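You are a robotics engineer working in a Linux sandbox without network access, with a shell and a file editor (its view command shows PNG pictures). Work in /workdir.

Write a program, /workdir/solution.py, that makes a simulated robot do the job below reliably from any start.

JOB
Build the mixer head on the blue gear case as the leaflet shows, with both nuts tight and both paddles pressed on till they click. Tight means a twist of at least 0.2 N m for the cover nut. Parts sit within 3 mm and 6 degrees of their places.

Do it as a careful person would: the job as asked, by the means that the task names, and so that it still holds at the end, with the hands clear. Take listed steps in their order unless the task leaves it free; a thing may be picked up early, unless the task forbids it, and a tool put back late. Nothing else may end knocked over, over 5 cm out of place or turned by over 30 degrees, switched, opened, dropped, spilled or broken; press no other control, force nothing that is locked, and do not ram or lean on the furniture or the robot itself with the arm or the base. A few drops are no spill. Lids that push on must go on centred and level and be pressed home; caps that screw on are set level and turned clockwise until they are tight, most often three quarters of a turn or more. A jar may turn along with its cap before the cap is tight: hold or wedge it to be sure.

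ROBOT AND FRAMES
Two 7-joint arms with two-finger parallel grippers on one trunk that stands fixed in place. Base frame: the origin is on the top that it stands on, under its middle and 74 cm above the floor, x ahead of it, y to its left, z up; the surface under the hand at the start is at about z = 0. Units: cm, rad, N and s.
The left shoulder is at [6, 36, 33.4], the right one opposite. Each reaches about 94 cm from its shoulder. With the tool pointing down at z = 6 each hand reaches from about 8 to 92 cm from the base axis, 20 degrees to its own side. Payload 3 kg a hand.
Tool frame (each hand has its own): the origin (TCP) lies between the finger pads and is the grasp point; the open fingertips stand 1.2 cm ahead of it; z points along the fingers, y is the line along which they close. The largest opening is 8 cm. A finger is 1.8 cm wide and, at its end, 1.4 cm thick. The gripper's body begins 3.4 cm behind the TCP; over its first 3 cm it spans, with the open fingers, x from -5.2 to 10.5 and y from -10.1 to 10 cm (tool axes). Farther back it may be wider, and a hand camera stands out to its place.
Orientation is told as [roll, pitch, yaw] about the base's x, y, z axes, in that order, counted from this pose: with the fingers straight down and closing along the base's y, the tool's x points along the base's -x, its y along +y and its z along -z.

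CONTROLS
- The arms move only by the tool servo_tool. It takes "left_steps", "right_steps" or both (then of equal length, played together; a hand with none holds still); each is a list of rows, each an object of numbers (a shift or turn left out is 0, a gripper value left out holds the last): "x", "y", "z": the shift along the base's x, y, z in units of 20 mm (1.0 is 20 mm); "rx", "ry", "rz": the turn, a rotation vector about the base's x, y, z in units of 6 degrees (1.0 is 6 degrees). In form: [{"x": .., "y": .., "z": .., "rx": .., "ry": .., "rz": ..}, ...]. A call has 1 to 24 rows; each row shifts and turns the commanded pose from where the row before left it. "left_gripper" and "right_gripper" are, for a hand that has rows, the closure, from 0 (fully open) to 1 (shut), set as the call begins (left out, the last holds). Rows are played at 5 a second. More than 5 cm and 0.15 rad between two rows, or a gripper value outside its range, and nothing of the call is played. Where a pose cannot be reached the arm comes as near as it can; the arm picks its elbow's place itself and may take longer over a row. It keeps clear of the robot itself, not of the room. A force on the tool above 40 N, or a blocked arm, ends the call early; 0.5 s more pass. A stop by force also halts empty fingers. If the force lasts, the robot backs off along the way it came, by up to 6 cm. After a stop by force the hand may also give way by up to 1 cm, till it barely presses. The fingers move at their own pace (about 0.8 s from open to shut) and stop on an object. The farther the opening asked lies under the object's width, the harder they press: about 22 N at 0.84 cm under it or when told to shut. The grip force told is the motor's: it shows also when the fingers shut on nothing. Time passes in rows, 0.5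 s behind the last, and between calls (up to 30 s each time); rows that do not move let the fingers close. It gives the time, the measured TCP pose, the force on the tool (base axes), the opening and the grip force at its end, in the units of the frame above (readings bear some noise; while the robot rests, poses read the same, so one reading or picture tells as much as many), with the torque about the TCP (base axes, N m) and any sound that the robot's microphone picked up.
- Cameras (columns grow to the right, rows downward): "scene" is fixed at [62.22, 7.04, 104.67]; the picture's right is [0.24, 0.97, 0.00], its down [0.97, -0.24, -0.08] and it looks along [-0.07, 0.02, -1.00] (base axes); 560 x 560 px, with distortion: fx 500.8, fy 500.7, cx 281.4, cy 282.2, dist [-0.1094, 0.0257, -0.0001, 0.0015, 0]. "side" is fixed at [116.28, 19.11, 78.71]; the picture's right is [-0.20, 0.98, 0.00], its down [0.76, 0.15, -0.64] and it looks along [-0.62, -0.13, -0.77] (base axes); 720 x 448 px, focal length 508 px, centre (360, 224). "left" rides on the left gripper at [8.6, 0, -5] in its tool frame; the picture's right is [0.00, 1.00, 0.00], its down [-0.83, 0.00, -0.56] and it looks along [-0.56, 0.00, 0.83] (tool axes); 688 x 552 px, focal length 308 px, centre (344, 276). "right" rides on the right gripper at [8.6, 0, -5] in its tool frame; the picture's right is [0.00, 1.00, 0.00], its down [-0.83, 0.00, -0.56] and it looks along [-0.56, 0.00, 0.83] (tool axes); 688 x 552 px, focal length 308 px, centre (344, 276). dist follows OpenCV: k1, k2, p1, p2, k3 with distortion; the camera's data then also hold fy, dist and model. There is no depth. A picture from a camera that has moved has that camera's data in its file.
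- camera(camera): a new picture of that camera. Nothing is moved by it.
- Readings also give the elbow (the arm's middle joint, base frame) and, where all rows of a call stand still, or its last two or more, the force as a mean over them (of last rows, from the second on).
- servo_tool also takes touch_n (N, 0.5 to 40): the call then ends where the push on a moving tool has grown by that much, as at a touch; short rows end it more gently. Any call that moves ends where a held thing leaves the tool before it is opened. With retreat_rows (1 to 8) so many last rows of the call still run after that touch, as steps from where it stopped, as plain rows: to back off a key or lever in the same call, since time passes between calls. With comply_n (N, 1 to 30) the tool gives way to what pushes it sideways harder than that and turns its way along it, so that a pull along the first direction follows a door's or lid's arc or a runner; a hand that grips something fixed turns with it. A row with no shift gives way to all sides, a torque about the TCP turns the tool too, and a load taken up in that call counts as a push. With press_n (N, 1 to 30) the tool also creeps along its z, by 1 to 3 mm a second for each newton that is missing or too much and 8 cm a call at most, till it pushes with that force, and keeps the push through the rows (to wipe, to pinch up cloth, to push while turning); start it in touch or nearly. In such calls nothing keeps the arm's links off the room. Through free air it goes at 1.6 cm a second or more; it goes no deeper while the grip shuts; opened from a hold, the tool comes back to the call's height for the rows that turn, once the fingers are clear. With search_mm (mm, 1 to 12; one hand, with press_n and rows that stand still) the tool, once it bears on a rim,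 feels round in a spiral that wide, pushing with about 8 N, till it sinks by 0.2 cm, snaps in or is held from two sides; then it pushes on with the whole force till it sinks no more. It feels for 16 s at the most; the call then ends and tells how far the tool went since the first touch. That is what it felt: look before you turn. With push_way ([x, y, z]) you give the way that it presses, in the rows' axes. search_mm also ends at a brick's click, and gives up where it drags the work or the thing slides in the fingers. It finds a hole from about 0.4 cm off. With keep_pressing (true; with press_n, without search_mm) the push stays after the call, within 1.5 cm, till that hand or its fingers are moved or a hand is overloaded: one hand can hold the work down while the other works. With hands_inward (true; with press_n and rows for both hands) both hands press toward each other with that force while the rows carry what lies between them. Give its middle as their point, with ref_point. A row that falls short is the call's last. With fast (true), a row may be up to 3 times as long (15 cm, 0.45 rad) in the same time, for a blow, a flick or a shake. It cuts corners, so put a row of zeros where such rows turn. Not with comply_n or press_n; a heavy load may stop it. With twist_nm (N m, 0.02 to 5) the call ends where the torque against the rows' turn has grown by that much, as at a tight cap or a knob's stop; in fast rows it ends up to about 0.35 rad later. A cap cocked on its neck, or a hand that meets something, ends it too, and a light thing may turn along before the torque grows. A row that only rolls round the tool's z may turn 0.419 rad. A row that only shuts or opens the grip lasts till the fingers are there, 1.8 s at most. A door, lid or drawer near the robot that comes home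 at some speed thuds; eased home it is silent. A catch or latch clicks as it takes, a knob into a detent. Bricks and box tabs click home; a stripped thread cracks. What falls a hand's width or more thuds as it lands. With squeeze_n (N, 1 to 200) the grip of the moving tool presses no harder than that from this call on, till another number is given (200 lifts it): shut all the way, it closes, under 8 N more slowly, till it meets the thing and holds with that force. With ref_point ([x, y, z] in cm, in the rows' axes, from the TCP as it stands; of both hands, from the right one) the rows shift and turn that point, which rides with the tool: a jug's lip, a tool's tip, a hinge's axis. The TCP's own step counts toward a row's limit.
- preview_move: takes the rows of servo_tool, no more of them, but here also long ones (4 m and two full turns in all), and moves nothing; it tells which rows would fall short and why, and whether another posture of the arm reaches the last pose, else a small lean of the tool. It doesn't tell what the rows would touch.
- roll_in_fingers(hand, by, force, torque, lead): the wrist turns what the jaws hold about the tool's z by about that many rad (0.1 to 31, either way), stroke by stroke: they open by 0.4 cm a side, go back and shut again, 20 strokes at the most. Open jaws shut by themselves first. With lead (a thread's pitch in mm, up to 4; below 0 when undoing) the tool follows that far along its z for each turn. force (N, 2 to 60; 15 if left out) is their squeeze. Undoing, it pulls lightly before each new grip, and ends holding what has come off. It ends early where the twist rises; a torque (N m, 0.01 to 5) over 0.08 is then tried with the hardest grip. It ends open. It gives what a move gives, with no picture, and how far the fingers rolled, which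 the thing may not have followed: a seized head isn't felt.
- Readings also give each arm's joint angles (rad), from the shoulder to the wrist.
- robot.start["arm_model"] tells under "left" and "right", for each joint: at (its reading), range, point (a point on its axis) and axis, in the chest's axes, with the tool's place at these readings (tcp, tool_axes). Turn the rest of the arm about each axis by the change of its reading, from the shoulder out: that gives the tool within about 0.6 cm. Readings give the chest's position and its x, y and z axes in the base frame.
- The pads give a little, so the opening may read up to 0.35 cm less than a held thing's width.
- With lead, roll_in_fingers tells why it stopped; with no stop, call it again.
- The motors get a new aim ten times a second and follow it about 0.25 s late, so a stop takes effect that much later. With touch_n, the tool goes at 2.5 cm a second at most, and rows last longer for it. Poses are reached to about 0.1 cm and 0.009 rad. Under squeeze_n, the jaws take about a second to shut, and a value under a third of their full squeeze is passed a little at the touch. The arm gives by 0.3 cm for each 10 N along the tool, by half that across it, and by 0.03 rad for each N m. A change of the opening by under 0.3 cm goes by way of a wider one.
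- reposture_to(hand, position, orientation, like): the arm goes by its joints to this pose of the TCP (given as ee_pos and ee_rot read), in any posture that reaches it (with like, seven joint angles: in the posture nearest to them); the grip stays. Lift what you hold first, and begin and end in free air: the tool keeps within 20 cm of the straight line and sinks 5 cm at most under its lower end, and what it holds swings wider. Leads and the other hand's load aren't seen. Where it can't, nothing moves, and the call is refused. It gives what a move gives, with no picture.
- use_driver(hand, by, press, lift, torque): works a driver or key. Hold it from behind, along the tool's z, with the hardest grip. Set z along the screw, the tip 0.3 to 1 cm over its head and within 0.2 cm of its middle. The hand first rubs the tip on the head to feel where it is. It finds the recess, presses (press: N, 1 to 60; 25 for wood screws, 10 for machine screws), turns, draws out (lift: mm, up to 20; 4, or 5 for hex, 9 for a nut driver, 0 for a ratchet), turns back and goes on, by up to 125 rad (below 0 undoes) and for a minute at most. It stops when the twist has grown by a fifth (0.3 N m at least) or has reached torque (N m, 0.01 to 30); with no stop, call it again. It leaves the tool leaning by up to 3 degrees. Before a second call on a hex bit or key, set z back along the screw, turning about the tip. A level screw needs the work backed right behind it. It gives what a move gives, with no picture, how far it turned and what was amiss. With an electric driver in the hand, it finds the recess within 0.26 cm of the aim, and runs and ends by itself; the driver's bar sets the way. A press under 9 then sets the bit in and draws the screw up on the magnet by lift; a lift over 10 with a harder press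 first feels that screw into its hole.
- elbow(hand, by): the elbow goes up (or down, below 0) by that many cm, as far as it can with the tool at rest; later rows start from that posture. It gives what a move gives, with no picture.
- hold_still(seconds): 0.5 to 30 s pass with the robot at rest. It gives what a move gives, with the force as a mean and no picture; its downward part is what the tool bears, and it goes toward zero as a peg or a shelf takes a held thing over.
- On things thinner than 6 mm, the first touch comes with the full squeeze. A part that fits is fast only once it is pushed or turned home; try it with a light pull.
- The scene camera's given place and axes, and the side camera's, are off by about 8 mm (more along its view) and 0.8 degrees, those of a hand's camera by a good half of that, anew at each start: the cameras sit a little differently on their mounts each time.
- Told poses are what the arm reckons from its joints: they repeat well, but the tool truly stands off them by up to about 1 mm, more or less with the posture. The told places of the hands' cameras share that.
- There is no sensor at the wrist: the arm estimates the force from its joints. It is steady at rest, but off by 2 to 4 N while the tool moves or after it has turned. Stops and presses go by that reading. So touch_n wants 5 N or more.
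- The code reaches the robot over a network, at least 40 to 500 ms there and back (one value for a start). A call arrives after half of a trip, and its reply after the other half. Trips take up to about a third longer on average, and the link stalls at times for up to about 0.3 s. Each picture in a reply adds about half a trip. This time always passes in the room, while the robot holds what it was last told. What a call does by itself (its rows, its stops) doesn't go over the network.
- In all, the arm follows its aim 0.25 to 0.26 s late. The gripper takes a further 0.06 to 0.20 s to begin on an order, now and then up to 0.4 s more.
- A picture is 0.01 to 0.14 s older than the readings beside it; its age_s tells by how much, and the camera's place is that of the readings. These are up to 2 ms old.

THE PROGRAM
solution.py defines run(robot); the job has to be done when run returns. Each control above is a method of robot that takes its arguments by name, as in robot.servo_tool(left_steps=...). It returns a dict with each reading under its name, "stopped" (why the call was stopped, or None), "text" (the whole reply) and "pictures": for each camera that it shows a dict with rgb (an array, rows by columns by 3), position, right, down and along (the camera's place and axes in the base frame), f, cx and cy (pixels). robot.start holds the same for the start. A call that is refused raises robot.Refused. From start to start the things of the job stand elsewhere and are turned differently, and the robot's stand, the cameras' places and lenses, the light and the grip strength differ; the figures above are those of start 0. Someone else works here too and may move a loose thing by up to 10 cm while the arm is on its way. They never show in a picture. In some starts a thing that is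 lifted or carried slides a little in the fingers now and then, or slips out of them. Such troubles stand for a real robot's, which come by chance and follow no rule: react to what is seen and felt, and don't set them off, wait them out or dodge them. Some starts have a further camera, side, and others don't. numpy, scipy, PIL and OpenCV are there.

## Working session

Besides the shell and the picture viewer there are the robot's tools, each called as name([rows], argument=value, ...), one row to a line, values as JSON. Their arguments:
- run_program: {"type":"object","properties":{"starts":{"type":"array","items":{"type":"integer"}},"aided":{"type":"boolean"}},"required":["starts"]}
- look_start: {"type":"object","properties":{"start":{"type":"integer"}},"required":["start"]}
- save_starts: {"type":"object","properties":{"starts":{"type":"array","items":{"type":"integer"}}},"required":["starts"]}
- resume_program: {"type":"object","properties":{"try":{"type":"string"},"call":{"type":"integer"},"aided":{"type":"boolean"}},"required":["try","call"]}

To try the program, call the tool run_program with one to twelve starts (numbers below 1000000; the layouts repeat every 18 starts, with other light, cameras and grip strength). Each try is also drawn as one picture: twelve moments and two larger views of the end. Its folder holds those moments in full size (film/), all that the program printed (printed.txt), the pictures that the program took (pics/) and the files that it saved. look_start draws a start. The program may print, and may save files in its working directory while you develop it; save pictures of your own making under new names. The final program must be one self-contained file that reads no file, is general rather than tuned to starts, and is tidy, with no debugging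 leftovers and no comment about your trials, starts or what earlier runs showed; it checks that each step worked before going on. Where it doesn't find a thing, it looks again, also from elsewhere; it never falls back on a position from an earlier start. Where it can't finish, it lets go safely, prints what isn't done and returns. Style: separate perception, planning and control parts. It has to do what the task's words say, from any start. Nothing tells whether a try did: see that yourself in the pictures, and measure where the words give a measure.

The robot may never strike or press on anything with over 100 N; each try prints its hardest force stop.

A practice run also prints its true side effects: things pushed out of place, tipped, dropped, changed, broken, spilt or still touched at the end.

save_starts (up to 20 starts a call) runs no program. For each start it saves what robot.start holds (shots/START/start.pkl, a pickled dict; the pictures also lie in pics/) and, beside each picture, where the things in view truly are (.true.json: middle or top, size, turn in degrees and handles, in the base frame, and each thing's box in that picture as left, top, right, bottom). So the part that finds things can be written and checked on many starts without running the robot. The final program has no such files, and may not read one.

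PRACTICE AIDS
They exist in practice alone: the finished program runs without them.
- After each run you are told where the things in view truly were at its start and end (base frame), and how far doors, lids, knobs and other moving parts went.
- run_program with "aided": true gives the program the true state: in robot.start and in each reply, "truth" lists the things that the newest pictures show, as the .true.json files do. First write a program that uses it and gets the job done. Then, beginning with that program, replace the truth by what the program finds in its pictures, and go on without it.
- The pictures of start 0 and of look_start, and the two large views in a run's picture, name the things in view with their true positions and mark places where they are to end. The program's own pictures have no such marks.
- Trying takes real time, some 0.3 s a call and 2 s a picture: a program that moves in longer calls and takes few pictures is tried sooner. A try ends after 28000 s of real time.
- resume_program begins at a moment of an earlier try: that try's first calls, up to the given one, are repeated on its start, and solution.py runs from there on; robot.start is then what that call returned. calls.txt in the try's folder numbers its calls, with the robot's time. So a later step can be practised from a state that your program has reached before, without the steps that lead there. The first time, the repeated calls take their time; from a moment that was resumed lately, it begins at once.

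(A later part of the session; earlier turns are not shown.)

```bash
cd /workdir && cat src/40_finder.py src/45_track.py
```

```text
def colours_at(points, views, screens=()):
    """The hues and the lightness that the pictures show at the points."""
    samples = [np.zeros((1, 3))]
    for view in views:
        samples.append(view.colours(view.index(view.project(points[view.sees(points, screens)]))))
    return np.vstack(samples)


def colour_match(kind, colours):
    """From 0 to 1, how well each colour suits the kind, be it paled by glare or deepened by shade."""
    hues, lightness, expected = colours[..., :2], colours[..., 2], np.array(kind.hues)
    strength = np.clip(hues @ expected / (expected @ expected), 0.45, 1.6)
    off_hue = np.maximum(0, norm(hues - strength[..., None] * expected) - 0.08) / 0.15
    return 1 / (1 + off_hue ** 2 + (lightness - np.clip(lightness, *kind.lightness)) ** 2)


def likeness(kind, pose, views, screens=()):
    """From 0 to 1, how well edges and colour bear out a part of that kind at that pose."""
    flesh = apply(pose, kind.shape.flesh)
    in_sight = max([view.sees(flesh, screens).mean() for view in views], default=0)
    colour = np.median(colours_at(flesh, views, screens), 0)
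    return support(kind.shape, pose, views, screens) * colour_match(kind, colour) * min(1, in_sight / 0.5)


def best_views(views, point, screens, count=3):
    """Close views of the point from different sides."""
    around = point + grid((-1.5, 1.5), (-1.5, 1.5), (1, 3))
    merits = np.array([view.sees(around, screens).mean() ** 3 / norm(view.eye - point) for view in views])
    sights, chosen = unit([view.eye - point for view in views]), []
    while len(chosen) < count and merits.max() > 0.002:
        chosen.append(views[merits.argmax()])
        merits *= np.minimum(1, norm(sights - sights[merits.argmax()]) / 0.6) ** 0.5
    return chosen


def levels_near(point, things):
    """The heights of the surfaces round a point, on which something could lie."""
    probes = point * (1, 1, 0) + grid((-1.2, 0, 1.2), (-1.2, 0, 1.2), np.arange(0.05, 9, 0.1))
    solid = np.any([thing.distance(probes) < 0 for thing in things], 0)
    tops, counts = np.unique(np.max(((probes[:, 2] + 0.05) * solid).reshape(9, -1), 1), return_counts=True)
    return tops[counts >= min(3, counts.max())]


class Finder:
    """Finds parts within an area, in pictures of the hand cameras."""
    CELL = 0.25
    SURE, LIKELY = 0.48, 0.38

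    def __init__(self, views, area, known):
        self.views, self.known = views, list(known)
        self.corner = area.min(0) * (1, 1, 0) - (8, 8, 0)
        self.size = np.ceil(np.ptp(area, axis=0)[:2] + 16).astype(int)
        cells = self.cells(self.CELL, 0)
        self.inside = cKDTree(area[:, :2]).query(cells[..., :2], distance_upper_bound=3)[0] < 3
        self.inside &= np.all([thing.distance(cells + 2 * Z) > 0 for thing in known if thing.berth], 0)
        self.map = np.max([self.edge_map(height + 0.4) for height in np.unique(area[:, 2])], 0)

    def cells(self, width, height):
        xs, ys = (np.arange(width / 2, length, width) for length in self.size)
        return self.corner + grid(xs, ys, [height]).reshape(len(xs), len(ys), 3)

    def edge_map(self, height):
        """For each cell of the level plane at that height, how far the pictures agree that there are edges."""
        fine, coarse = self.cells(self.CELL, height), self.cells(1, height).reshape(-1, 3)
        sums, weights = np.zeros((2, *fine.shape[:2]))
        for view in self.views:
            distances = norm(coarse - view.eye)
            weight = (view.sees(coarse, self.known) * (distances < 48) / distances ** 2).reshape(self.size)
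            if weight.any():
                weight = cv2.resize(weight, fine.shape[1::-1], interpolation=cv2.INTER_NEAREST)
                edges = cv2.dilate(view.busy(), np.ones((3, 3)))[view.index(view.project(fine))]
                sums += weight * np.log(cv2.GaussianBlur(edges, (0, 0), 1.2) + 0.03)
                weights += weight
        return (np.exp(sums / (weights + 1e-12)) * (weights > 0)).astype(np.float32)

    def drawing(self, shape, pose, corner, size, width):
        """The shape's edges from above, as an image like the map."""
        image = np.zeros(size, np.float32)
        points = apply(pose, shape.visible_edges(apply(inverse(pose), pose[:3, 3] + (1, 1, 500)), self.CELL)[0])
        for cell in ((points - corner) / self.CELL).astype(int):
            cv2.circle(image, cell[1::-1].tolist(), round(width / 2 / self.CELL), 1, -1)
        return image

    def peaks(self, image, least):
        """The points at which the image is highest, and their cells, best first."""
        tops = (image >= cv2.dilate(image, np.ones((7, 7)))) & (image > least) & self.inside
        cells = np.argwhere(tops)[np.argsort(-image[tops])]
        return [(self.corner + np.append((cell + 0.5) * self.CELL, 0), tuple(cell)) for cell in cells]

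    def fit(self, kind, poses, radius, views):
        """The likeness of the best fit near these poses, and the part there."""
        pose, score = best_match(kind.shape, poses, radius, 0.25, views, self.known)
        if score < 0.5:
            return 0.0, None
        loose = 0.3 if tilt_of(pose) > 0.1 else 0.02
        doubts = [0.3, 0.3, 0.05 + loose, loose / 4, loose / 4, 0.15 if kind.period or loose > 0.1 else 0]
        pose = refine(kind.shape, pose, views, doubts, (4, 3, 2, 1.5), self.known)
        part = Part(kind.shape, pose, kind=kind)
        return (0.0, None) if self.clashes(part) else (likeness(kind, pose, views, self.known), part)

    def find_large(self, kind):
        yaws, side = np.arange(0, kind.period + 0.01, 0.12), int(2 * kind.shape.span / self.CELL) // 2 * 2 + 9
        patterns = [self.drawing(kind.shape, upright(0, 0, 0, yaw), -side * self.CELL / 2, (side, side), 0.5) for yaw in yaws]
        matches = np.array([cv2.filter2D(self.map, -1, (p - p.mean() / 2) / p.sum()) for p in patterns])
        fits = [(0.0, None)]
        for point, cell in self.peaks(matches.max(0), 0.2)[:6]:
            yaw, views = yaws[matches[(..., *cell)].argmax()], best_views(self.views, point, self.known)
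            poses = [upright(*point[:2], level, yaw + turn) for turn in ((-0.1, 0, 0.1) if kind.period else (0,))
                     for level in levels_near(point, self.known)]
            fits.append(self.fit(kind, poses, 0.75, views))
        return max(fits, key=lambda fit: fit[0])

    def fit_small(self, kinds, point, tumbled):
        levels = levels_near(point, self.known)
        views, fits = best_views(self.views, point + levels.max() * Z, self.known), [(0.0, None)]
        colours = colours_at(point + grid(*[np.linspace(-1.2, 1.2, 7)] * 2, levels + 0.6), views, self.known)
        for kind in [kind for kind in dict.fromkeys(kinds) if np.mean(colour_match(kind, colours) > 0.8) > 0.06]:
            for tilt in {*kind.tumbles, TURN / 4} if tumbled and kind.tumbles else () if tumbled else (0,):
                lying = 0 < tilt < np.pi
                yaws = np.arange(0, TURN if lying else kind.period - 0.01 if kind.period else 0.01,
                                 0.2 if lying or kind.period > 1 else 0.1)
                poses = [resting(kind.shape, point + level * Z, tilt, yaw) for yaw in yaws for level in levels]
                fits.append(self.fit(kind, poses, 1 + kind.shape.span * (0.4 if lying else 0.2), views))
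        return max(fits, key=lambda fit: fit[0])

    def clashes(self, part):
        flesh = apply(part.pose, part.shape.flesh)
        return any(np.mean(thing.distance(flesh) < 0.1) > 0.25 for thing in self.known)

    def spots(self):
        """Places with edges, those first that no known thing accounts for."""
        explained = np.max([self.drawing(thing.shape, thing.pose, self.corner, self.map.shape, 1.5) for thing in self.known], 0)
        unexplained = cv2.GaussianBlur(self.map * (1 - 0.6 * explained), (0, 0), 0.75 / self.CELL)
        return [point for point, _ in self.peaks(unexplained, 0.22)[:60]]

    def find(self, kinds):
        """As many parts of these kinds as there are to be seen. A kind is listed once for each part that is sought."""
        wanted, found, doubtful = list(kinds), [], []

        def offer(score, part, least):
            if part is not None and part.kind in wanted and not self.clashes(part):
                if score < least:
                    doubtful.append((score, part))
                    return
                part.pose = settled(part, self.known)
                wanted.remove(part.kind)
                found.append(part)
                self.known.append(part)

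        for kind in [kind for kind in wanted if kind.shape.span > 6]:
            offer(*self.find_large(kind), self.LIKELY)
        spots = self.spots()
        for batch, tumbled in itertools.product((spots[:len(kinds) + 3], spots[len(kinds) + 3:]), (False, True)):
            for point in batch:
                small = [kind for kind in wanted if kind.shape.span < 6]
                taken = any(thing.shape.span < 6 and norm((thing.middle - point)[:2]) < 1.7 for thing in self.known)
                if small and not taken:
                    offer(*self.fit_small(small, point, tumbled), self.SURE)
        for score, part in sorted(doubtful, key=lambda fit: -fit[0]):
            offer(score, part, self.LIKELY)
        return found


def locate(part, views, screens, radius):
    """The pose of a part that rests about where it was last seen, and its likeness there."""
    kind, lying = part.kind, np.sin(tilt_of(part.pose)) > 0.04
    loose = 0.1 * (lying and len(views) > 1)
    across = unit(np.cross(part.pose[:3, 2], Z))
    poses = [moved(part.pose, rise * Z, turn * Z + tilt * across, part.middle) for turn, tilt, rise in
             grid(either_way(0.2 * bool(kind.period or lying), 0.1), either_way(loose, 0.05), either_way(2 * loose, 0.1))]
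    pose, _ = best_match(part.shape, poses, radius, max(0.08, radius / 10), views, screens)
    doubts = [0.3, 0.3, loose, loose / 3, loose / 3, 0.15 * (len(poses) > 1)]
    pose = refine(part.shape, pose, views, doubts, (4, 3, 2, 1.5, 1.5), screens)
    return pose, likeness(kind, pose, views, screens)


def settled(part, things):
    """The pose of a part that was seen about upright, set level on the surface under it."""
    levels = levels_near(part.middle, things)
    level = levels[np.abs(levels - part.pose[2, 3]).argmin()]
    if tilt_of(part.pose) > 0.06 or abs(level - part.pose[2, 3]) > 0.4:
        return part.pose
    return resting(part.shape, np.append(part.middle[:2], level), 0, yaw_of(part.pose))


def pose_in_hand(load, view, screens):
    """The pose in the tool frame of a part that is still held as it was gripped, and its support in the picture."""
    spin = 0.06 * bool(load.kind.period)
    poses = [view.tool @ load.pose @ upright(0, 0, 0, turn) for turn in either_way(spin, 0.03)]
    shifts = grid(either_way(0.12, 0.04), either_way(0.21, 0.03), [0]) @ view.tool[:3, :3].T
    pose, _ = search(load.shape, poses, shifts, [view], 0, screens)
    pose = refine(load.shape, pose, [view], [0.1, 0.1, 0, 0.01, 0, spin], (3, 2, 1.5, 1.5), screens, view.tool)
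    return inverse(view.tool) @ pose, support(load.shape, pose, [view], screens)


def pose_after_slide(load, view):
    """The pose in the tool frame of a part that may have slid and turned between the fingers, and its support."""
    fits = []
    for swing, slide, coarseness in ((0.36, 0.9, 1), (np.pi, 1.4, 2)):
        droops, step = either_way(0.16 * (load.kind is SEALING_RING), 0.02 * coarseness), 0.06 * coarseness
        turns = grid(droops, either_way(swing, 0.04 * coarseness), [0])
        shifts = grid(either_way(slide, step), either_way(0.1, 0.1), either_way(slide, step) + 0.3) @ view.tool[:3, :3].T
        pose, _ = search(load.shape, view.tool @ make_pose(axes=rotation(turns)) @ load.pose, shifts, [view], 0.8 * step)
        pose = refine(load.shape, pose, [view], [0.3, 0.1, 0.3, 0.03, 0.1, 0.08 * bool(load.kind.period)], frame=view.tool)
        fits.append((inverse(view.tool) @ pose, support(load.shape, pose, [view])))
        if fits[-1][1] > 0.45:
            break
    return max(fits, key=lambda fit: fit[1])


def displacement(things, view, screens):
    """How far the things, taken as one, seem shifted in the picture. The arm's reckoning is off by that much."""
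    def placer(thing):
        return lambda shift: inverse(view.pose) @ moved(thing.pose, shift)

    terms = [(view, thing.shape, placer(thing), [other for other in (*things, *screens) if other is not thing])
             for thing in things]
    return adjust(terms, [0.08, 0.08, 0.04], (4, 3, 2, 1.5, 1.5))


def on_seat(kind, seat, views, screens):
    """The pose of a part that has been put on its seat, however far down it got, and its support there."""
    tilts = either_way(0.06 * (kind.shape.span > 6), 0.02)
    turns = grid(tilts, tilts, either_way(0.2 * (bool(kind.period) and len(tilts) == 1), 0.05))
    shifts = grid([0], [0], np.arange(-0.06, kind.entry + 0.2, 0.06))
    pose, _ = search(kind.shape, [moved(seat, turn=turn) for turn in turns], shifts, views, 0.04, screens)
    doubts = [0.03, 0.03, 0.2, 0.01, 0.01, 0.1 * bool(kind.period)]
    pose = refine(kind.shape, pose, views, doubts, (3, 2, 1.5, 1.5), screens)
    return pose, support(kind.shape, pose, views, screens)
```

```bash
cd /workdir && cat src/50_chain.py src/55_routes.py
```

```text
# ======================================================================================================================
# Planning
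# ======================================================================================================================

TOOL_DOWN = np.diag([-1.0, 1.0, -1.0])


def tool_pose(place):
    """The tool's pose at a place (x, y, z, lean about x, lean about y, yaw)."""
    place = np.asarray(place, float)
    return make_pose(place[..., :3], rotation(place[..., 3:] * (1, 1, 0)) @ rotation(place[..., 3:] * Z) @ TOOL_DOWN)


class Chain:
    """The kinematics of one arm. Every method takes a stack of postures or poses."""

    def __init__(self, model, chest):
        self.rest, self.limits = np.array(model["at"]), np.array(model["range"]).T
        self.limits[0, 5] = 0.15      # short of the straight wrist, where the arm would flip over
        self.points = apply(chest, model["point"])
        self.axes = unit(model["axis"]) @ chest[:3, :3].T
        self.tool = chest @ make_pose(model["tcp"], Rotation.from_matrix(np.array(model["tool_axes"]).T).as_matrix())
        self.crosses = np.array([np.cross(np.eye(3), axis) for axis in self.axes])
        self.shoulder = self.points[0]
        self.side = np.sign(self.shoulder[1])
        to_middle = (self.limits[:, 6].mean() - self.rest[6]) * np.sign(self.axes[6, 2])
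        self.middle_yaw = yaw_of(self.tool[:3, :3] @ TOOL_DOWN) - self.bearing(self.tool[:3, 3]) + to_middle
        self.links, self.balls = self.fill_links()

    def fill_links(self):
        """Balls that fill the upper arm, elbow, forearm and wrist at rest, and the joint that carries each."""
        shoulder, _, top, elbow, wrist, _, _ = self.points
        back = self.axes[4] * np.sign(self.axes[4] @ (elbow - wrist))
        inward = -self.side * self.axes[5]
        filling = [(2, shoulder + t * unit(top - shoulder), 6.5) for t in (22, 28)]
        filling += [(2, elbow + t * self.axes[3], 6.5) for t in (-6, 0, 6)]
        filling += [(4, wrist + t * back + s * inward, radius) for t, s, radius in (
            (34, 0, 6.2), (28, 0, 6.2), (22, 1, 6), (16, 6, 4.5), (11, 8.5, 4), (6, 8.5, 4.6),
            (0, 8, 5.5), (0, 4, 5.5), (0, -0.5, 5.5))]
        return np.array([f[0] for f in filling]), np.array([[*f[1], f[2]] for f in filling])

    def bearing(self, points):
        return np.arctan2(points[..., 1] - self.shoulder[1], points[..., 0] - self.shoulder[0])

    def swing(self, places):
        """How far the tool is turned from where the last joint is in the middle of its range."""
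        return places[..., 5] - self.bearing(places) - self.middle_yaw

    def place_of(self, poses):
        """Undoes tool_pose, with the yaw counted as the last joint has to turn."""
        axes = poses[..., :3, :3] @ TOOL_DOWN
        lean = unit(np.cross(Z, axes[..., 2])) * np.arccos(np.clip(axes[..., 2:, 2], -1, 1))
        level = rotation(-lean) @ axes
        middle = self.bearing(poses[..., :3, 3]) + self.middle_yaw
        lean[..., 2] = middle + wrap(np.arctan2(level[..., 1, 0], level[..., 0, 0]) - middle)
        return np.concatenate([poses[..., :3, 3], lean], -1)

    def motions(self, postures):
        """How each link has moved from rest."""
        angles = (postures - self.rest)[..., None, None]
        turns = np.eye(3) + np.sin(angles) * self.crosses + (1 - np.cos(angles)) * (self.crosses @ self.crosses)
        motions = make_pose(self.points - (turns @ self.points[..., None])[..., 0], turns)
        for joint in range(1, 7):
            motions[..., joint, :, :] = motions[..., joint - 1, :, :] @ motions[..., joint, :, :]
        return motions

    def link_centres(self, postures):
        motions = self.motions(postures)[..., self.links, :3, :]
        return (motions[..., :3] @ self.balls[:, :3, None])[..., 0] + motions[..., 3]

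    def step(self, postures, goals):
        """The postures that bring the tool nearer to the goals with the least change, and how far off it was."""
        motions = self.motions(postures)
        tools = motions[:, -1] @ self.tool
        axes = (motions[..., :3, :3] @ self.axes[..., None])[..., 0]
        points = (motions[..., :3, :3] @ self.points[..., None])[..., 0] + motions[..., :3, 3]
        slopes = np.concatenate([np.cross(axes, tools[:, None, :3, 3] - points), 30 * axes], -1)
        errors = np.hstack([goals[:, :3, 3] - tools[:, :3, 3],
                            30 * rotation_vector(goals[:, :3, :3] @ tools[:, :3, :3].transpose(0, 2, 1))])
        change = (slopes @ np.linalg.solve(slopes.transpose(0, 2, 1) @ slopes + np.eye(6), errors[..., None]))[..., 0]
        return np.clip(postures + change, self.limits[0] + 0.03, self.limits[1] - 0.03), norm(errors)

    def follow(self, postures, paths):
        """The postures along each path of tool poses, and whether the arm keeps to it."""
        postures = np.broadcast_to(postures, (len(paths), 7))
        passed, kept = [], np.ones(len(paths), bool)
        for goals in paths.transpose(1, 0, 2, 3):
            for _ in range(4):
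                postures, off = self.step(postures, goals)
            kept &= off < 0.1
            passed.append(postures)
        return np.stack(passed, 1), kept


AMPLE_ROOM = 3.0
ARM_BERTH = 1.0
LOAD_BERTH = 0.95       # room for a carried part to slide in


def room_beside(centres, radii, things):
    """How far each ball stays from the things, as far as that matters."""
    radii = np.broadcast_to(radii, centres.shape[:-1])
    room = np.full(radii.shape, AMPLE_ROOM)
    squares = np.einsum("...i,...i", centres, centres)
    for thing in things:
        middle, span = thing.middle, thing.shape.span + thing.berth + AMPLE_ROOM
        near = squares - 2 * centres @ middle + middle @ middle < (span + radii) ** 2
        if near.any():
            room[near] = np.minimum(room[near], thing.distance(centres[near]) - radii[near] - thing.berth)
    return room


def room_for(centres, radii, things):
    """How far each ball stays from the things and from the table."""
    return np.minimum(room_beside(centres, radii, things), centres[..., 2] - radii)


def room_for_balls(poses, filling, things):
    return room_for(apply(poses, filling[:, :3]), filling[:, 3], things)


def hand_balls(opening, load=None):
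    """Balls that fill the hand and what it holds."""
    held = [] if load is None else [np.insert(apply(load.pose, load.shape.skin), 3, LOAD_BERTH, 1)]
    return np.vstack([finger_balls(opening), HAND_BALLS, *held])


def effort(steps):
    """A length for steps between places that counts turning too."""
    return norm(steps * (1, 1, 1, 20, 20, 12))


def resampled(corners, count):
    lengths = np.concatenate([[0], np.cumsum(effort(np.diff(corners, axis=0)) + 1e-9)])
    return np.column_stack([np.interp(np.linspace(0, lengths[-1], count), lengths, column) for column in corners.T])


def usual_postures(chain, places):
    """The postures at these places with the elbow up, and whether the arm reaches them."""
    bearings = chain.bearing(places)
    starts = np.zeros((len(places), 6))
    starts[:, :3] = chain.shoulder + 50 * heading(bearings) - 8 * Z
    starts[:, 5] = bearings + chain.middle_yaw
    guesses = np.tile([0, 0, 0, 2.3, 0, 0.85, chain.limits[:, 6].mean()], (len(places), 1))
    guesses[:, 0] = bearings * np.sign(chain.axes[0, 2])
    postures, reached = chain.follow(guesses, tool_pose(np.linspace(starts, places, 8, axis=1)))
    return postures[:, -1], reached


def awkwardness(chain, places, filling, things):
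    """A cost for how cramped and strained hand and arm are at each place; infinite where they can't be there."""
    centres, radii = apply(tool_pose(places), filling[:, :3]), filling[:, 3]
    beside = room_beside(centres, radii, things)
    room = np.minimum(beside, centres[..., 2] - radii)
    costs = 6 * np.mean(np.maximum(0, 1.5 - beside[:, radii < 1]) ** 2, 1) + np.maximum(0, 2.5 - room[:, radii >= 1].min(1)) ** 2
    costs += np.maximum(0, 23 - norm((places[:, :3] - chain.shoulder * (1, -1, 1))[:, :2]))
    costs[np.any(room < np.minimum(0.2 * radii, 0.4), 1)] = np.inf
    free = np.isfinite(costs)
    if free.any():
        postures, reached = usual_postures(chain, places[free])
        for_arm = room_for(chain.link_centres(postures), chain.balls[:, 3] + ARM_BERTH, things).min(1)
        leeway = np.minimum(postures - chain.limits[0], chain.limits[1] - postures) / (1, 1, 1, 0.5, 1, 1, 2)
        strain = np.sum(np.maximum(0, 0.3 - leeway) ** 2, 1) * 60 + np.maximum(0, 1.1 - postures[:, 3]) ** 2 * 25
        costs[free] += np.where(reached & (for_arm > 0), strain + np.maximum(0, 1.5 - for_arm) ** 2, np.inf)
    return costs


def plain_routes(start, goal):
    """Routes by two corners: straight, level before they climb, or up, across and down."""
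    routes = [[start, start, goal, goal]]
    for height in (0, 4, 7, 9.5, 12, 15, 20, 26, 33, 42):
        routes.append([start, *[np.r_[end[:2], max(end[2], height), end[3:]] for end in (start, goal)], goal])
    for before in (9, 12, 16, 22, 30):
        share = max(0, 1 - before / max(norm(goal[:2] - start[:2]), 1))
        middle = start[:2] + share * (goal[:2] - start[:2])
        routes.append([start, np.r_[middle, start[2], goal[3:]], np.r_[middle, goal[2:]], goal])
    return np.array(routes)


def roundabout_routes(start, goal, dice, count=120):
    shares = np.sort(dice.choice([0, 0, 0.3, 0.7, 1, 1], (count, 2, 2)), 1).repeat(3, 2)
    corners = start + shares * (goal - start)
    corners[..., :2] += dice.normal(0, 1, (count, 2, 2)) * dice.choice([0, 6, 14], (count, 2, 1))
    corners[..., 2] += dice.exponential(8, (count, 2))
    return np.array([[start, *pair, goal] for pair in corners])


def arm_gets_through(chain, posture, paths, onward, things):
    """For each path of places, whether the arm can follow it and go on through the `onward` places."""
    tail = np.tile(resampled(np.array([paths[0, -1], paths[0, -1], *onward]), 6), (len(paths), 1, 1))
    postures, kept = chain.follow(posture, tool_pose(np.concatenate([paths, tail], 1)))
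    room = room_for(chain.link_centres(postures), chain.balls[:, 3] + ARM_BERTH, things)
    return kept & np.all(room > np.minimum(room[:, :1] - 0.1, 0), (1, 2))


def find_routes(chain, posture, start, goal, filling, things, onward=()):
    """Yields routes that are clear for the hand, and for the arm if its posture is given; short and low ones first."""
    dice = np.random.default_rng(0)
    at_ends = room_for_balls(tool_pose([start, goal]), filling, things).min(0)
    for attempt in range(4):
        routes = roundabout_routes(start, goal, dice) if attempt else plain_routes(start, goal)
        paths = np.array([resampled(route, 60) for route in routes])
        room = room_for_balls(tool_pose(paths), filling, things)
        clear = np.all(room > np.minimum(at_ends - 0.1, 0.9), (1, 2))
        if not clear.any():
            continue
        routes, paths, room = routes[clear], paths[clear], room[clear]
        kept = np.ones(len(paths), bool) if posture is None else arm_gets_through(chain, posture, paths, onward, things)
        costs = effort(np.diff(routes, axis=1)).sum(1) + 3 * paths[..., 2].mean(1) - 2 * room.min(2).mean(1)
        yield from routes[kept][np.argsort(costs[kept])][:3]


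def viewing_place(point, distance, yaw, angle=0.45):
    """The place of the upright tool whose camera has the point that far off, at that angle from straight down."""
    sight = CAMERA + distance * np.array([-np.sin(angle), 0, np.cos(angle)])
    return np.r_[point - rotation(yaw * Z) @ TOOL_DOWN @ sight, 0, 0, yaw]


def in_good_view(pose, points, things):
    """Which points the camera sees well with the tool at that pose."""
    x, y, z = (apply(inverse(pose), points) - CAMERA).T
    seen = (x < 0.03 * z) & (x > -1.05 * z) & (np.abs(y) < 0.85 * np.hypot(x, z)) & (x * x + y * y + z * z < 42 ** 2)
    for thing in things:
        seen[seen] = ~thing.hides(points[seen], apply(pose, CAMERA))
    return seen


def plan_survey(chain, start, points, wanted, things, most):
    """Places from which to see each of the points as often as wanted."""
    places = grid(np.arange(5, 90, 9), np.arange(-54, 55, 9), (20, 28), [0], [0], (-2.3, -0.8, 0.8, 2.3))
    places = places[cKDTree(points[:, :2]).query(places[:, :2])[0] < 12]
    places[:, 5] += chain.bearing(places) + chain.middle_yaw
    places = places[awkwardness(chain, places, hand_balls(FULL_OPENING), things) < 0.3]
    seen = np.array([in_good_view(pose, points, things) for pose in tool_pose(places)]).reshape(-1, len(points))
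    wanted, chosen, ordered = wanted.copy(), [], [start]
    while len(places) and len(chosen) < most:
        gains = seen @ np.maximum(wanted, 0)
        for place in chosen:
            gains[norm(apply(tool_pose(places), [CAMERA])[:, 0] - apply(tool_pose(place), CAMERA)) < 10] = 0
        if gains.max() < 0.015 * len(points):
            break
        chosen.append(places[gains.argmax()])
        wanted -= seen[gains.argmax()]
    while chosen:
        ordered.append(chosen.pop(effort(np.array(chosen) - ordered[-1]).argmin()))
    return ordered[1:]
```

```bash
cd /workdir && cat src/60_grasps.py src/70_control.py
```

```text
PLAY = 1.2              # how much wider than the part the fingers open to take it
RELEASE_PLAY = 0.6      # and to let it go
TIP_HEIGHT = 0.17       # the least height of the fingertips over the table
NUT_SWING = 2.45        # how far the tool swings to either side to turn a nut
LEANS = np.radians(np.arange(-55, 56, 5))


@dataclass
class Grasp:
    """A grip on a part, with the tool at a yaw and leaning about its closing line."""
    grip: Grip
    yaw: float
    lean: float
    play: float = PLAY
    cost: float = 0.0

    @property
    def opening(self):
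        return self.grip.width + self.grip.askew + self.play

    def pose_on(self, part):
        """The tool's pose, with the middle of the pads on the part and the fingertips clear of the table."""
        axis, closing = part.pose[:3, 2], heading(self.yaw + TURN / 4)
        axes = rotation(self.lean * closing) @ rotation(self.yaw * Z) @ TOOL_DOWN
        pad = grid((-FINGER_HALF_WIDTH, FINGER_HALF_WIDTH), [0], (-0.9, 0.7)) @ axes.T
        middle = part.pose[:3, 3] + (self.grip.tip - (pad @ axis).min()) * axis + self.grip.offset * closing
        floor = apply(part.pose, part.shape.skin)[:, 2].min()
        middle[2] = max(middle[2], max(floor, 0) + TIP_HEIGHT - pad[:, 2].min())
        return make_pose(middle - (FINGER_TIP - 0.7) * axes[:, 2], axes)

    def load(self, part):
        """The part as the hand will hold it."""
        held = inverse(self.pose_on(part)) @ part.pose
        turn = wrap(np.arctan2(-held[1, 0], held[1, 1]), np.pi) if self.grip.askew else 0
        return replace(part, pose=held @ upright(0, 0, 0, turn), grip=self.grip)


def stands(part):
    return tilt_of(part.pose) < 0.15


def grasp_yaws(part, grip, count=32):
    """The tool's yaws at which the fingers close level and square to the part's axis."""
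    if grip.askew and not stands(part):
        return []
    if grip.spins:
        lines = heading(np.array(grip.spins) + TURN / 4) @ part.pose[:3, :3].T
    elif np.sin(tilt_of(part.pose)) > 0.15:
        lines = np.outer((1, -1), unit(np.cross(part.pose[:3, 2], Z)))
    else:
        return np.arange(count) * TURN / count
    return [np.arctan2(y, x) - TURN / 4 for x, y, z in lines if abs(z) < 0.3]


def stand_off(part, pose):
    """How far the tool has to rise from a grasp for the fingertips to be over the part."""
    return apply(part.pose, part.shape.skin)[:, 2].max() + 1.3 - apply(pose, finger_balls(0)[:, :3])[:, 2].min()


def raised(places, height):
    return places + np.multiply.outer(height, np.eye(6)[2])


def possible_grasps(chain, part, things, leans):
    """The grasps that the arm can come down to, each with its cost."""
    found = []
    for rank, grip in enumerate(part.kind.grips):
        grasps = [Grasp(grip, yaw, lean) for yaw in grasp_yaws(part, grip) for lean in leans]
        for play in (PLAY, RELEASE_PLAY):
            if not grasps:
                break
            poses = np.array([grasp.pose_on(part) for grasp in grasps])
            places, filling = chain.place_of(poses), hand_balls(grip.width + grip.askew + play)
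            rises = np.array([stand_off(part, pose) for pose in poses])
            costs = awkwardness(chain, places, filling, things)
            costs[np.min(part.distance(apply(poses, filling[:, :3])) - filling[:, 3], 1) < 0.05] = np.inf
            for share in (0.5, 1):
                left = np.isfinite(costs)
                costs[left] = np.maximum(costs[left], awkwardness(chain, raised(places, share * rises)[left], filling, things))
            found += [replace(grasp, play=play, cost=cost + 5 * grasp.lean ** 2 + rank + 3 * (PLAY - play))
                      for grasp, cost in zip(grasps, costs) if np.isfinite(cost)]
            grasps = [grasp for grasp, cost in zip(grasps, costs) if np.isinf(cost)]
    return found


def turned(pose, step):
    return np.array([pose @ upright(0, 0, 0, yaw) for yaw in np.arange(0, TURN - 0.01, step)])


def seat_choices(chain, load, seat, things):
    """The turns of a seat that suit a held part, and what it costs to bring it to each."""
    poses = turned(seat, load.kind.period or TURN / 32)
    places, filling = chain.place_of(poses @ inverse(load.pose)), hand_balls(load.grip.width + RELEASE_PLAY)
    costs = np.max([awkwardness(chain, raised(places, load.kind.short + rise), filling, things) for rise in (0.4, 1.5)], 0)
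    if load.kind is NUTS:
        costs += np.minimum(costs, 10).mean() + 2 * np.abs(chain.swing(places) - NUT_SWING)
    return poses, costs


def next_grasps(part):
    """Poses of the tool from which a part can be fitted if it stands, and else be turned toward standing."""
    grips, leans = (part.kind.grips[:1], [0]) if stands(part) else (part.kind.grips[:2], [-0.7, 0.7])
    poses = [Grasp(grip, yaw, lean).pose_on(part) for grip in grips for yaw in grasp_yaws(part, grip, 8) for lean in leans]
    return [pose for pose in poses if pose[:2, 2] @ part.pose[:2, 2] < 0.01]


def resting_tilt(kind, tilt):
    """The tilt into which a part tips when it is let go on the table."""
    return 0 if tilt <= kind.teeter else min(kind.tumbles or [0], key=lambda tumble: abs(tumble - tilt))


def at_rest(kind, pose):
    skin, tilt = apply(pose, kind.shape.skin), tilt_of(pose)
    turn = (tilt - resting_tilt(kind, tilt)) * unit(np.cross(pose[:3, 2], Z))
    return moved(pose, turn=turn, about=skin[skin[:, 2].argmin()])


class Spots:
    """The best free spots of the table round a point, as places to set down a part of one kind."""
    YAWS = np.arange(0, TURN, TURN / 12)

    def __init__(self, kind, middle, chains, things):
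        self.kind, self.chains, self.things = kind, chains, things
        self.regrip_costs = lru_cache(None)(self.regrip_costs)
        points = middle + grid(either_way(32, 4), either_way(32, 4), [0])
        free = np.min([thing.distance(points + Z) - 2 * thing.berth for thing in things], 0)
        free -= np.ptp(kind.shape.box, axis=0).max() / 2
        usable = (free > 1.2) & (norm(points - middle) < 33) & (points[:, 0] > 18)
        self.points = points[usable]
        drawbacks = np.maximum(0, 5 - free[usable]) ** 2 / 3 + norm(self.points - middle) / 15
        best = np.argsort(drawbacks + np.minimum(self.regrip_costs(0, 0), self.regrip_costs(0, TURN / 4)))[:40]
        self.points, self.drawbacks = self.points[best], drawbacks[best]
        self.regrip_costs.cache_clear()

    def costs(self, chain, tools, width):
        """For each pose of the tool, told from a spot, its cost at each spot."""
        poses = make_pose(self.points + 0.1 * Z) @ np.array(tools)[:, None]
        costs = awkwardness(chain, chain.place_of(poses.reshape(-1, 4, 4)), hand_balls(width + PLAY), self.things)
        return costs.reshape(len(tools), len(self.points))

    def regrip_costs(self, tilt, yaw):
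        """For each spot, what it costs to take up again a part that rests there."""
        part = Part(self.kind.shape, resting(self.kind.shape, np.zeros(3), tilt, yaw), kind=self.kind)
        return np.min([self.costs(chain, next_grasps(part), self.kind.grips[0].width) for chain in self.chains], (0, 1))

    def drawback(self, tilt):
        rest = resting_tilt(self.kind, tilt)
        return 15 * rest + 10 * abs(tilt - rest) + 20 * (abs(tilt - rest) > self.kind.teeter)

    def choices(self, chain, load):
        """Poses at which to let a held part go, and the cost of each."""
        roll, filling = np.arctan2(load.pose[1, 1], load.pose[1, 0]), hand_balls(load.grip.width + PLAY)
        poses, costs = [make_pose([Z])], [np.array([np.inf])]
        tilts = sorted([*np.arange(0, np.pi, 0.15), *self.kind.tumbles], key=self.drawback)
        for tilt, spin in itertools.product(tilts, (-roll, np.pi - roll)):
            stances = np.array([resting(load.shape, np.zeros(3), tilt, yaw) for yaw in self.YAWS]) @ upright(0, 0, 0, spin)
            tools, rest = stances @ inverse(load.pose), resting_tilt(self.kind, tilt)
            if self.drawback(tilt) < np.concatenate(costs).min() and room_for_balls(tools[0], filling, []).min() > -0.05:
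                yaws = self.YAWS if rest else wrap(self.YAWS + spin, np.pi).round(1) * (self.kind is PADDLES)
                later = np.array([self.regrip_costs(rest, yaw) for yaw in yaws])
                poses.append((make_pose(self.points) @ stances[:, None]).reshape(-1, 4, 4))
                costs.append(np.ravel(self.costs(chain, tools, load.grip.width) + 1.5 * np.minimum(later, 30)
                                      + self.drawbacks + self.drawback(tilt)))
        return np.concatenate(poses), np.concatenate(costs)


def free_swing(chain, posture, place, swing, filling, things):
    """How far the upright tool can turn on the spot toward that swing, with hand and arm clear of the things."""
    turns = np.linspace(0, swing - chain.swing(place), 30)
    poses = tool_pose(place + np.outer(turns, np.eye(6)[5]))
    postures = chain.follow(posture, poses[None])[0][0]
    rooms = (room_for(chain.link_centres(postures), chain.balls[:, 3] + ARM_BERTH, things),
             room_for_balls(poses, filling[filling[:, 3] >= 1], things) - 0.5,
             np.minimum(postures - chain.limits[0], chain.limits[1] - postures) - 0.08)
    free = np.all([np.all(room >= np.minimum(room[0], 0), 1) for room in rooms], 0)
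    return turns[np.cumprod(free).sum() - 1]


# ======================================================================================================================
# Control
# ======================================================================================================================

class Setback(Exception):
    """A step didn't work out. It may if it is tried anew."""


class NoWay(Setback):
    """The arm found no route and has stayed in free air."""


class Link:
    """The robot, with its newest readings and the sounds that it has heard."""

    def __init__(self, robot):
        self.robot = robot
        self.readings = dict(robot.start)
        self.sounds = []

    def call(self, control, **arguments):
        try:
            reply = getattr(self.robot, control)(**arguments)
        except self.robot.Refused as refusal:
            raise Setback(f"{control} was refused: {refusal}") from refusal
        self.readings.update(reply)
        if "heard" in reply:
            self.sounds.append(str(reply["heard"]))
        return reply

    def view(self, camera):
        return View(self.call("camera", camera=camera)["pictures"][camera])


class Arm:
    """One arm with its gripper and camera. `aim` is the pose that the rows sent so far have commanded."""
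    MOST_ROWS = 24

    def __init__(self, link, name):
        self.link, self.name = link, name
        chest = make_pose(link.readings["chest position"], np.transpose(link.readings["chest axes"]))
        self.chain = Chain(link.readings["arm_model"][name], chest)
        self.aim = self.pose
        self.camera_shift = apply(self.pose, CAMERA) - link.view(name).eye
        self.mount = None
        self.load = None

    def read(self, name):
        return np.array(self.link.readings[f"{self.name}_{name}"], float)

    @property
    def pose(self):
        return make_pose(self.read("ee_pos"), Rotation.from_euler("xyz", self.read("ee_rot")).as_matrix() @ TOOL_DOWN)

    @property
    def place(self):
        return self.chain.place_of(self.aim)

    @property
    def opening(self):
        return float(self.read("gripper_width"))

    @property
    def holds(self):
        return self.load is not None and self.opening > self.load.grip.width - 0.4

    def look(self):
        """A picture of the hand's camera, whose told place is shifted to agree with the tool's."""
        view = self.link.view(self.name)
        view.told, view.tool = moved(view.told, self.camera_shift), self.pose
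        view.pose = view.told if self.mount is None else view.told @ self.mount
        view.screens = [Thing(fingers(round(self.opening, 1)), self.pose)]
        return view

    def rows(self, poses):
        steps = [np.concatenate(difference(a, b)) for a, b in zip([self.aim, *poses], poses)]
        units = np.repeat([2, np.radians(6)], 3)
        return {f"{self.name}_steps": [dict(zip(("x", "y", "z", "rx", "ry", "rz"), (s / units).tolist())) for s in steps]}

    def play(self, poses, opening=None, **options):
        """Goes through the poses, one a row. Tells whether it was stopped by the touch or twist that was asked for."""
        if opening is not None:
            options[f"{self.name}_gripper"] = float(np.clip(1 - opening / FULL_OPENING, 0, 1))
        for batch in np.array_split(np.array(poses), -(-len(poses) // self.MOST_ROWS)):
            reply = self.link.call("servo_tool", **self.rows(batch), **options)
            stop = reply["stopped"] or ("a pose was out of reach" if "out of reach" in reply["text"] else "")
            if "row's line" in stop:
                row = norm((batch - self.pose)[:, :3, 3]).argmin()
                way = unit(difference([self.aim, *batch][row], batch[row])[0])
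                self.aim = moved(batch[row], way * (way @ difference(batch[row], self.pose)[0]))
            else:
                self.aim = self.pose if stop else batch[-1]
            if "asked" in stop:
                return True
            if stop:
                raise Setback(f"the {self.name} arm didn't get through ({stop})")
        return False

    def eased(self, corners, stride, turn=0.14):
        """Poses along the legs between places, with a soft start and stop on each."""
        poses = []
        for a, b in zip(corners, corners[1:]):
            strides = max(norm(b[:3] - a[:3]) / stride, (norm(b[3:5] - a[3:5]) + abs(b[5] - a[5])) / turn)
            if strides > 1e-6:
                paces = np.r_[0.3, 0.7, np.ones(int(strides) - 1), 0.7, 0.3] if strides > 1 else np.ones(2)
                poses.extend(tool_pose(a + np.outer(np.cumsum(paces) / paces.sum(), b - a)))
        return poses or [self.aim]

    def follow(self, corners, stride=4.5, **options):
        """Goes through free air by way of these places."""
        self.play(self.eased([self.place, *corners], stride), **options)
        self.aim = moved(self.aim, *[0.25 * off for off in difference(self.aim, self.pose)])

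    def go(self, pose, **options):
        self.follow([self.chain.place_of(pose)], **options)

    def in_reach(self, corners):
        """Asks the robot itself whether it can go by way of these places."""
        legs = zip([self.place, *corners], corners)
        places = np.vstack([np.linspace(a, b, min(5, int(effort(b - a) / 12) + 2))[1:] for a, b in legs])
        return "fall short" not in self.link.call("preview_move", **self.rows(tool_pose(places)))["text"]

    def reposture(self):
        """Brings the elbow back to its usual place."""
        postures, _ = usual_postures(self.chain, self.place[None])
        self.link.call("reposture_to", hand=self.name, position=self.read("ee_pos").tolist(),
                       orientation=self.read("ee_rot").tolist(), like=postures[0].tolist())
        self.aim = self.pose

    def route_to(self, goal, things, opening=None, onward=(), by_model=True):
        filling = hand_balls(self.opening, self.load)
        if opening is not None:
            filling = np.vstack([filling, finger_balls(opening)])
        posture = self.read("joint angles") if by_model else None
        routes = find_routes(self.chain, posture, self.place, goal, filling, things, onward)
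        return next((list(route[1:]) for route in routes if self.in_reach([*route[1:], *onward])), None)

    def travel(self, goal, things, onward=(), opening=None):
        """Goes round the things to a place, in a posture from which it can go on through the `onward` places."""
        stride = 4.5 if self.load is None else 3.0
        route = self.route_to(goal, things, opening, onward)
        if not route:
            bearing = (self.chain.bearing(self.place) + self.chain.bearing(goal)) / 2
            open_air = np.r_[self.chain.shoulder + 50 * heading(np.clip(bearing, -0.8, 0.8)) + 6 * Z, 0, 0,
                             bearing + self.chain.middle_yaw]
            detour = self.route_to(open_air, things) or self.route_to(open_air, things, by_model=False)
            if detour:
                self.follow(detour, stride)
                self.reposture()
                route = self.route_to(goal, things, opening, onward)
        if not route:
            raise NoWay(f"the {self.name} arm finds no way to {np.round(goal[:3])}")
        self.follow(route, stride, opening=opening)

    def set_fingers(self, opening):
        self.play([self.aim], opening)
        for _ in range(3):
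            before = self.opening
            if abs(before - opening) < 0.15 or self.read("grip_force") > 10:
                break
            self.play([self.aim] * 2)
            if abs(self.opening - before) < 0.03:
                break

    def feel(self, shift, force, stride=0.25):
        """Moves till the push has grown by `force`, or by the whole shift. Tells whether it touched."""
        count = int(norm(shift) / stride) + 1
        return self.play([moved(self.aim, shift * (i + 1) / count) for i in range(count)], touch_n=force)

    def wriggle(self, radius, twist, depth):
        """Bears down and circles ever wider, twisting to and fro, to let a part find its way in."""
        centre = self.aim
        about = centre[:3, 3] if self.load is None else (centre @ self.load.pose)[:3, 3]
        circling = [moved(centre, radius * min(1, 0.3 + i / 12) * heading(i * TURN / 8) - depth * Z,
                          twist * np.sin(i * TURN / 5) * Z, about) for i in range(17)]
        self.play([moved(centre, -depth * Z), *circling, moved(centre, -depth * Z)])
```

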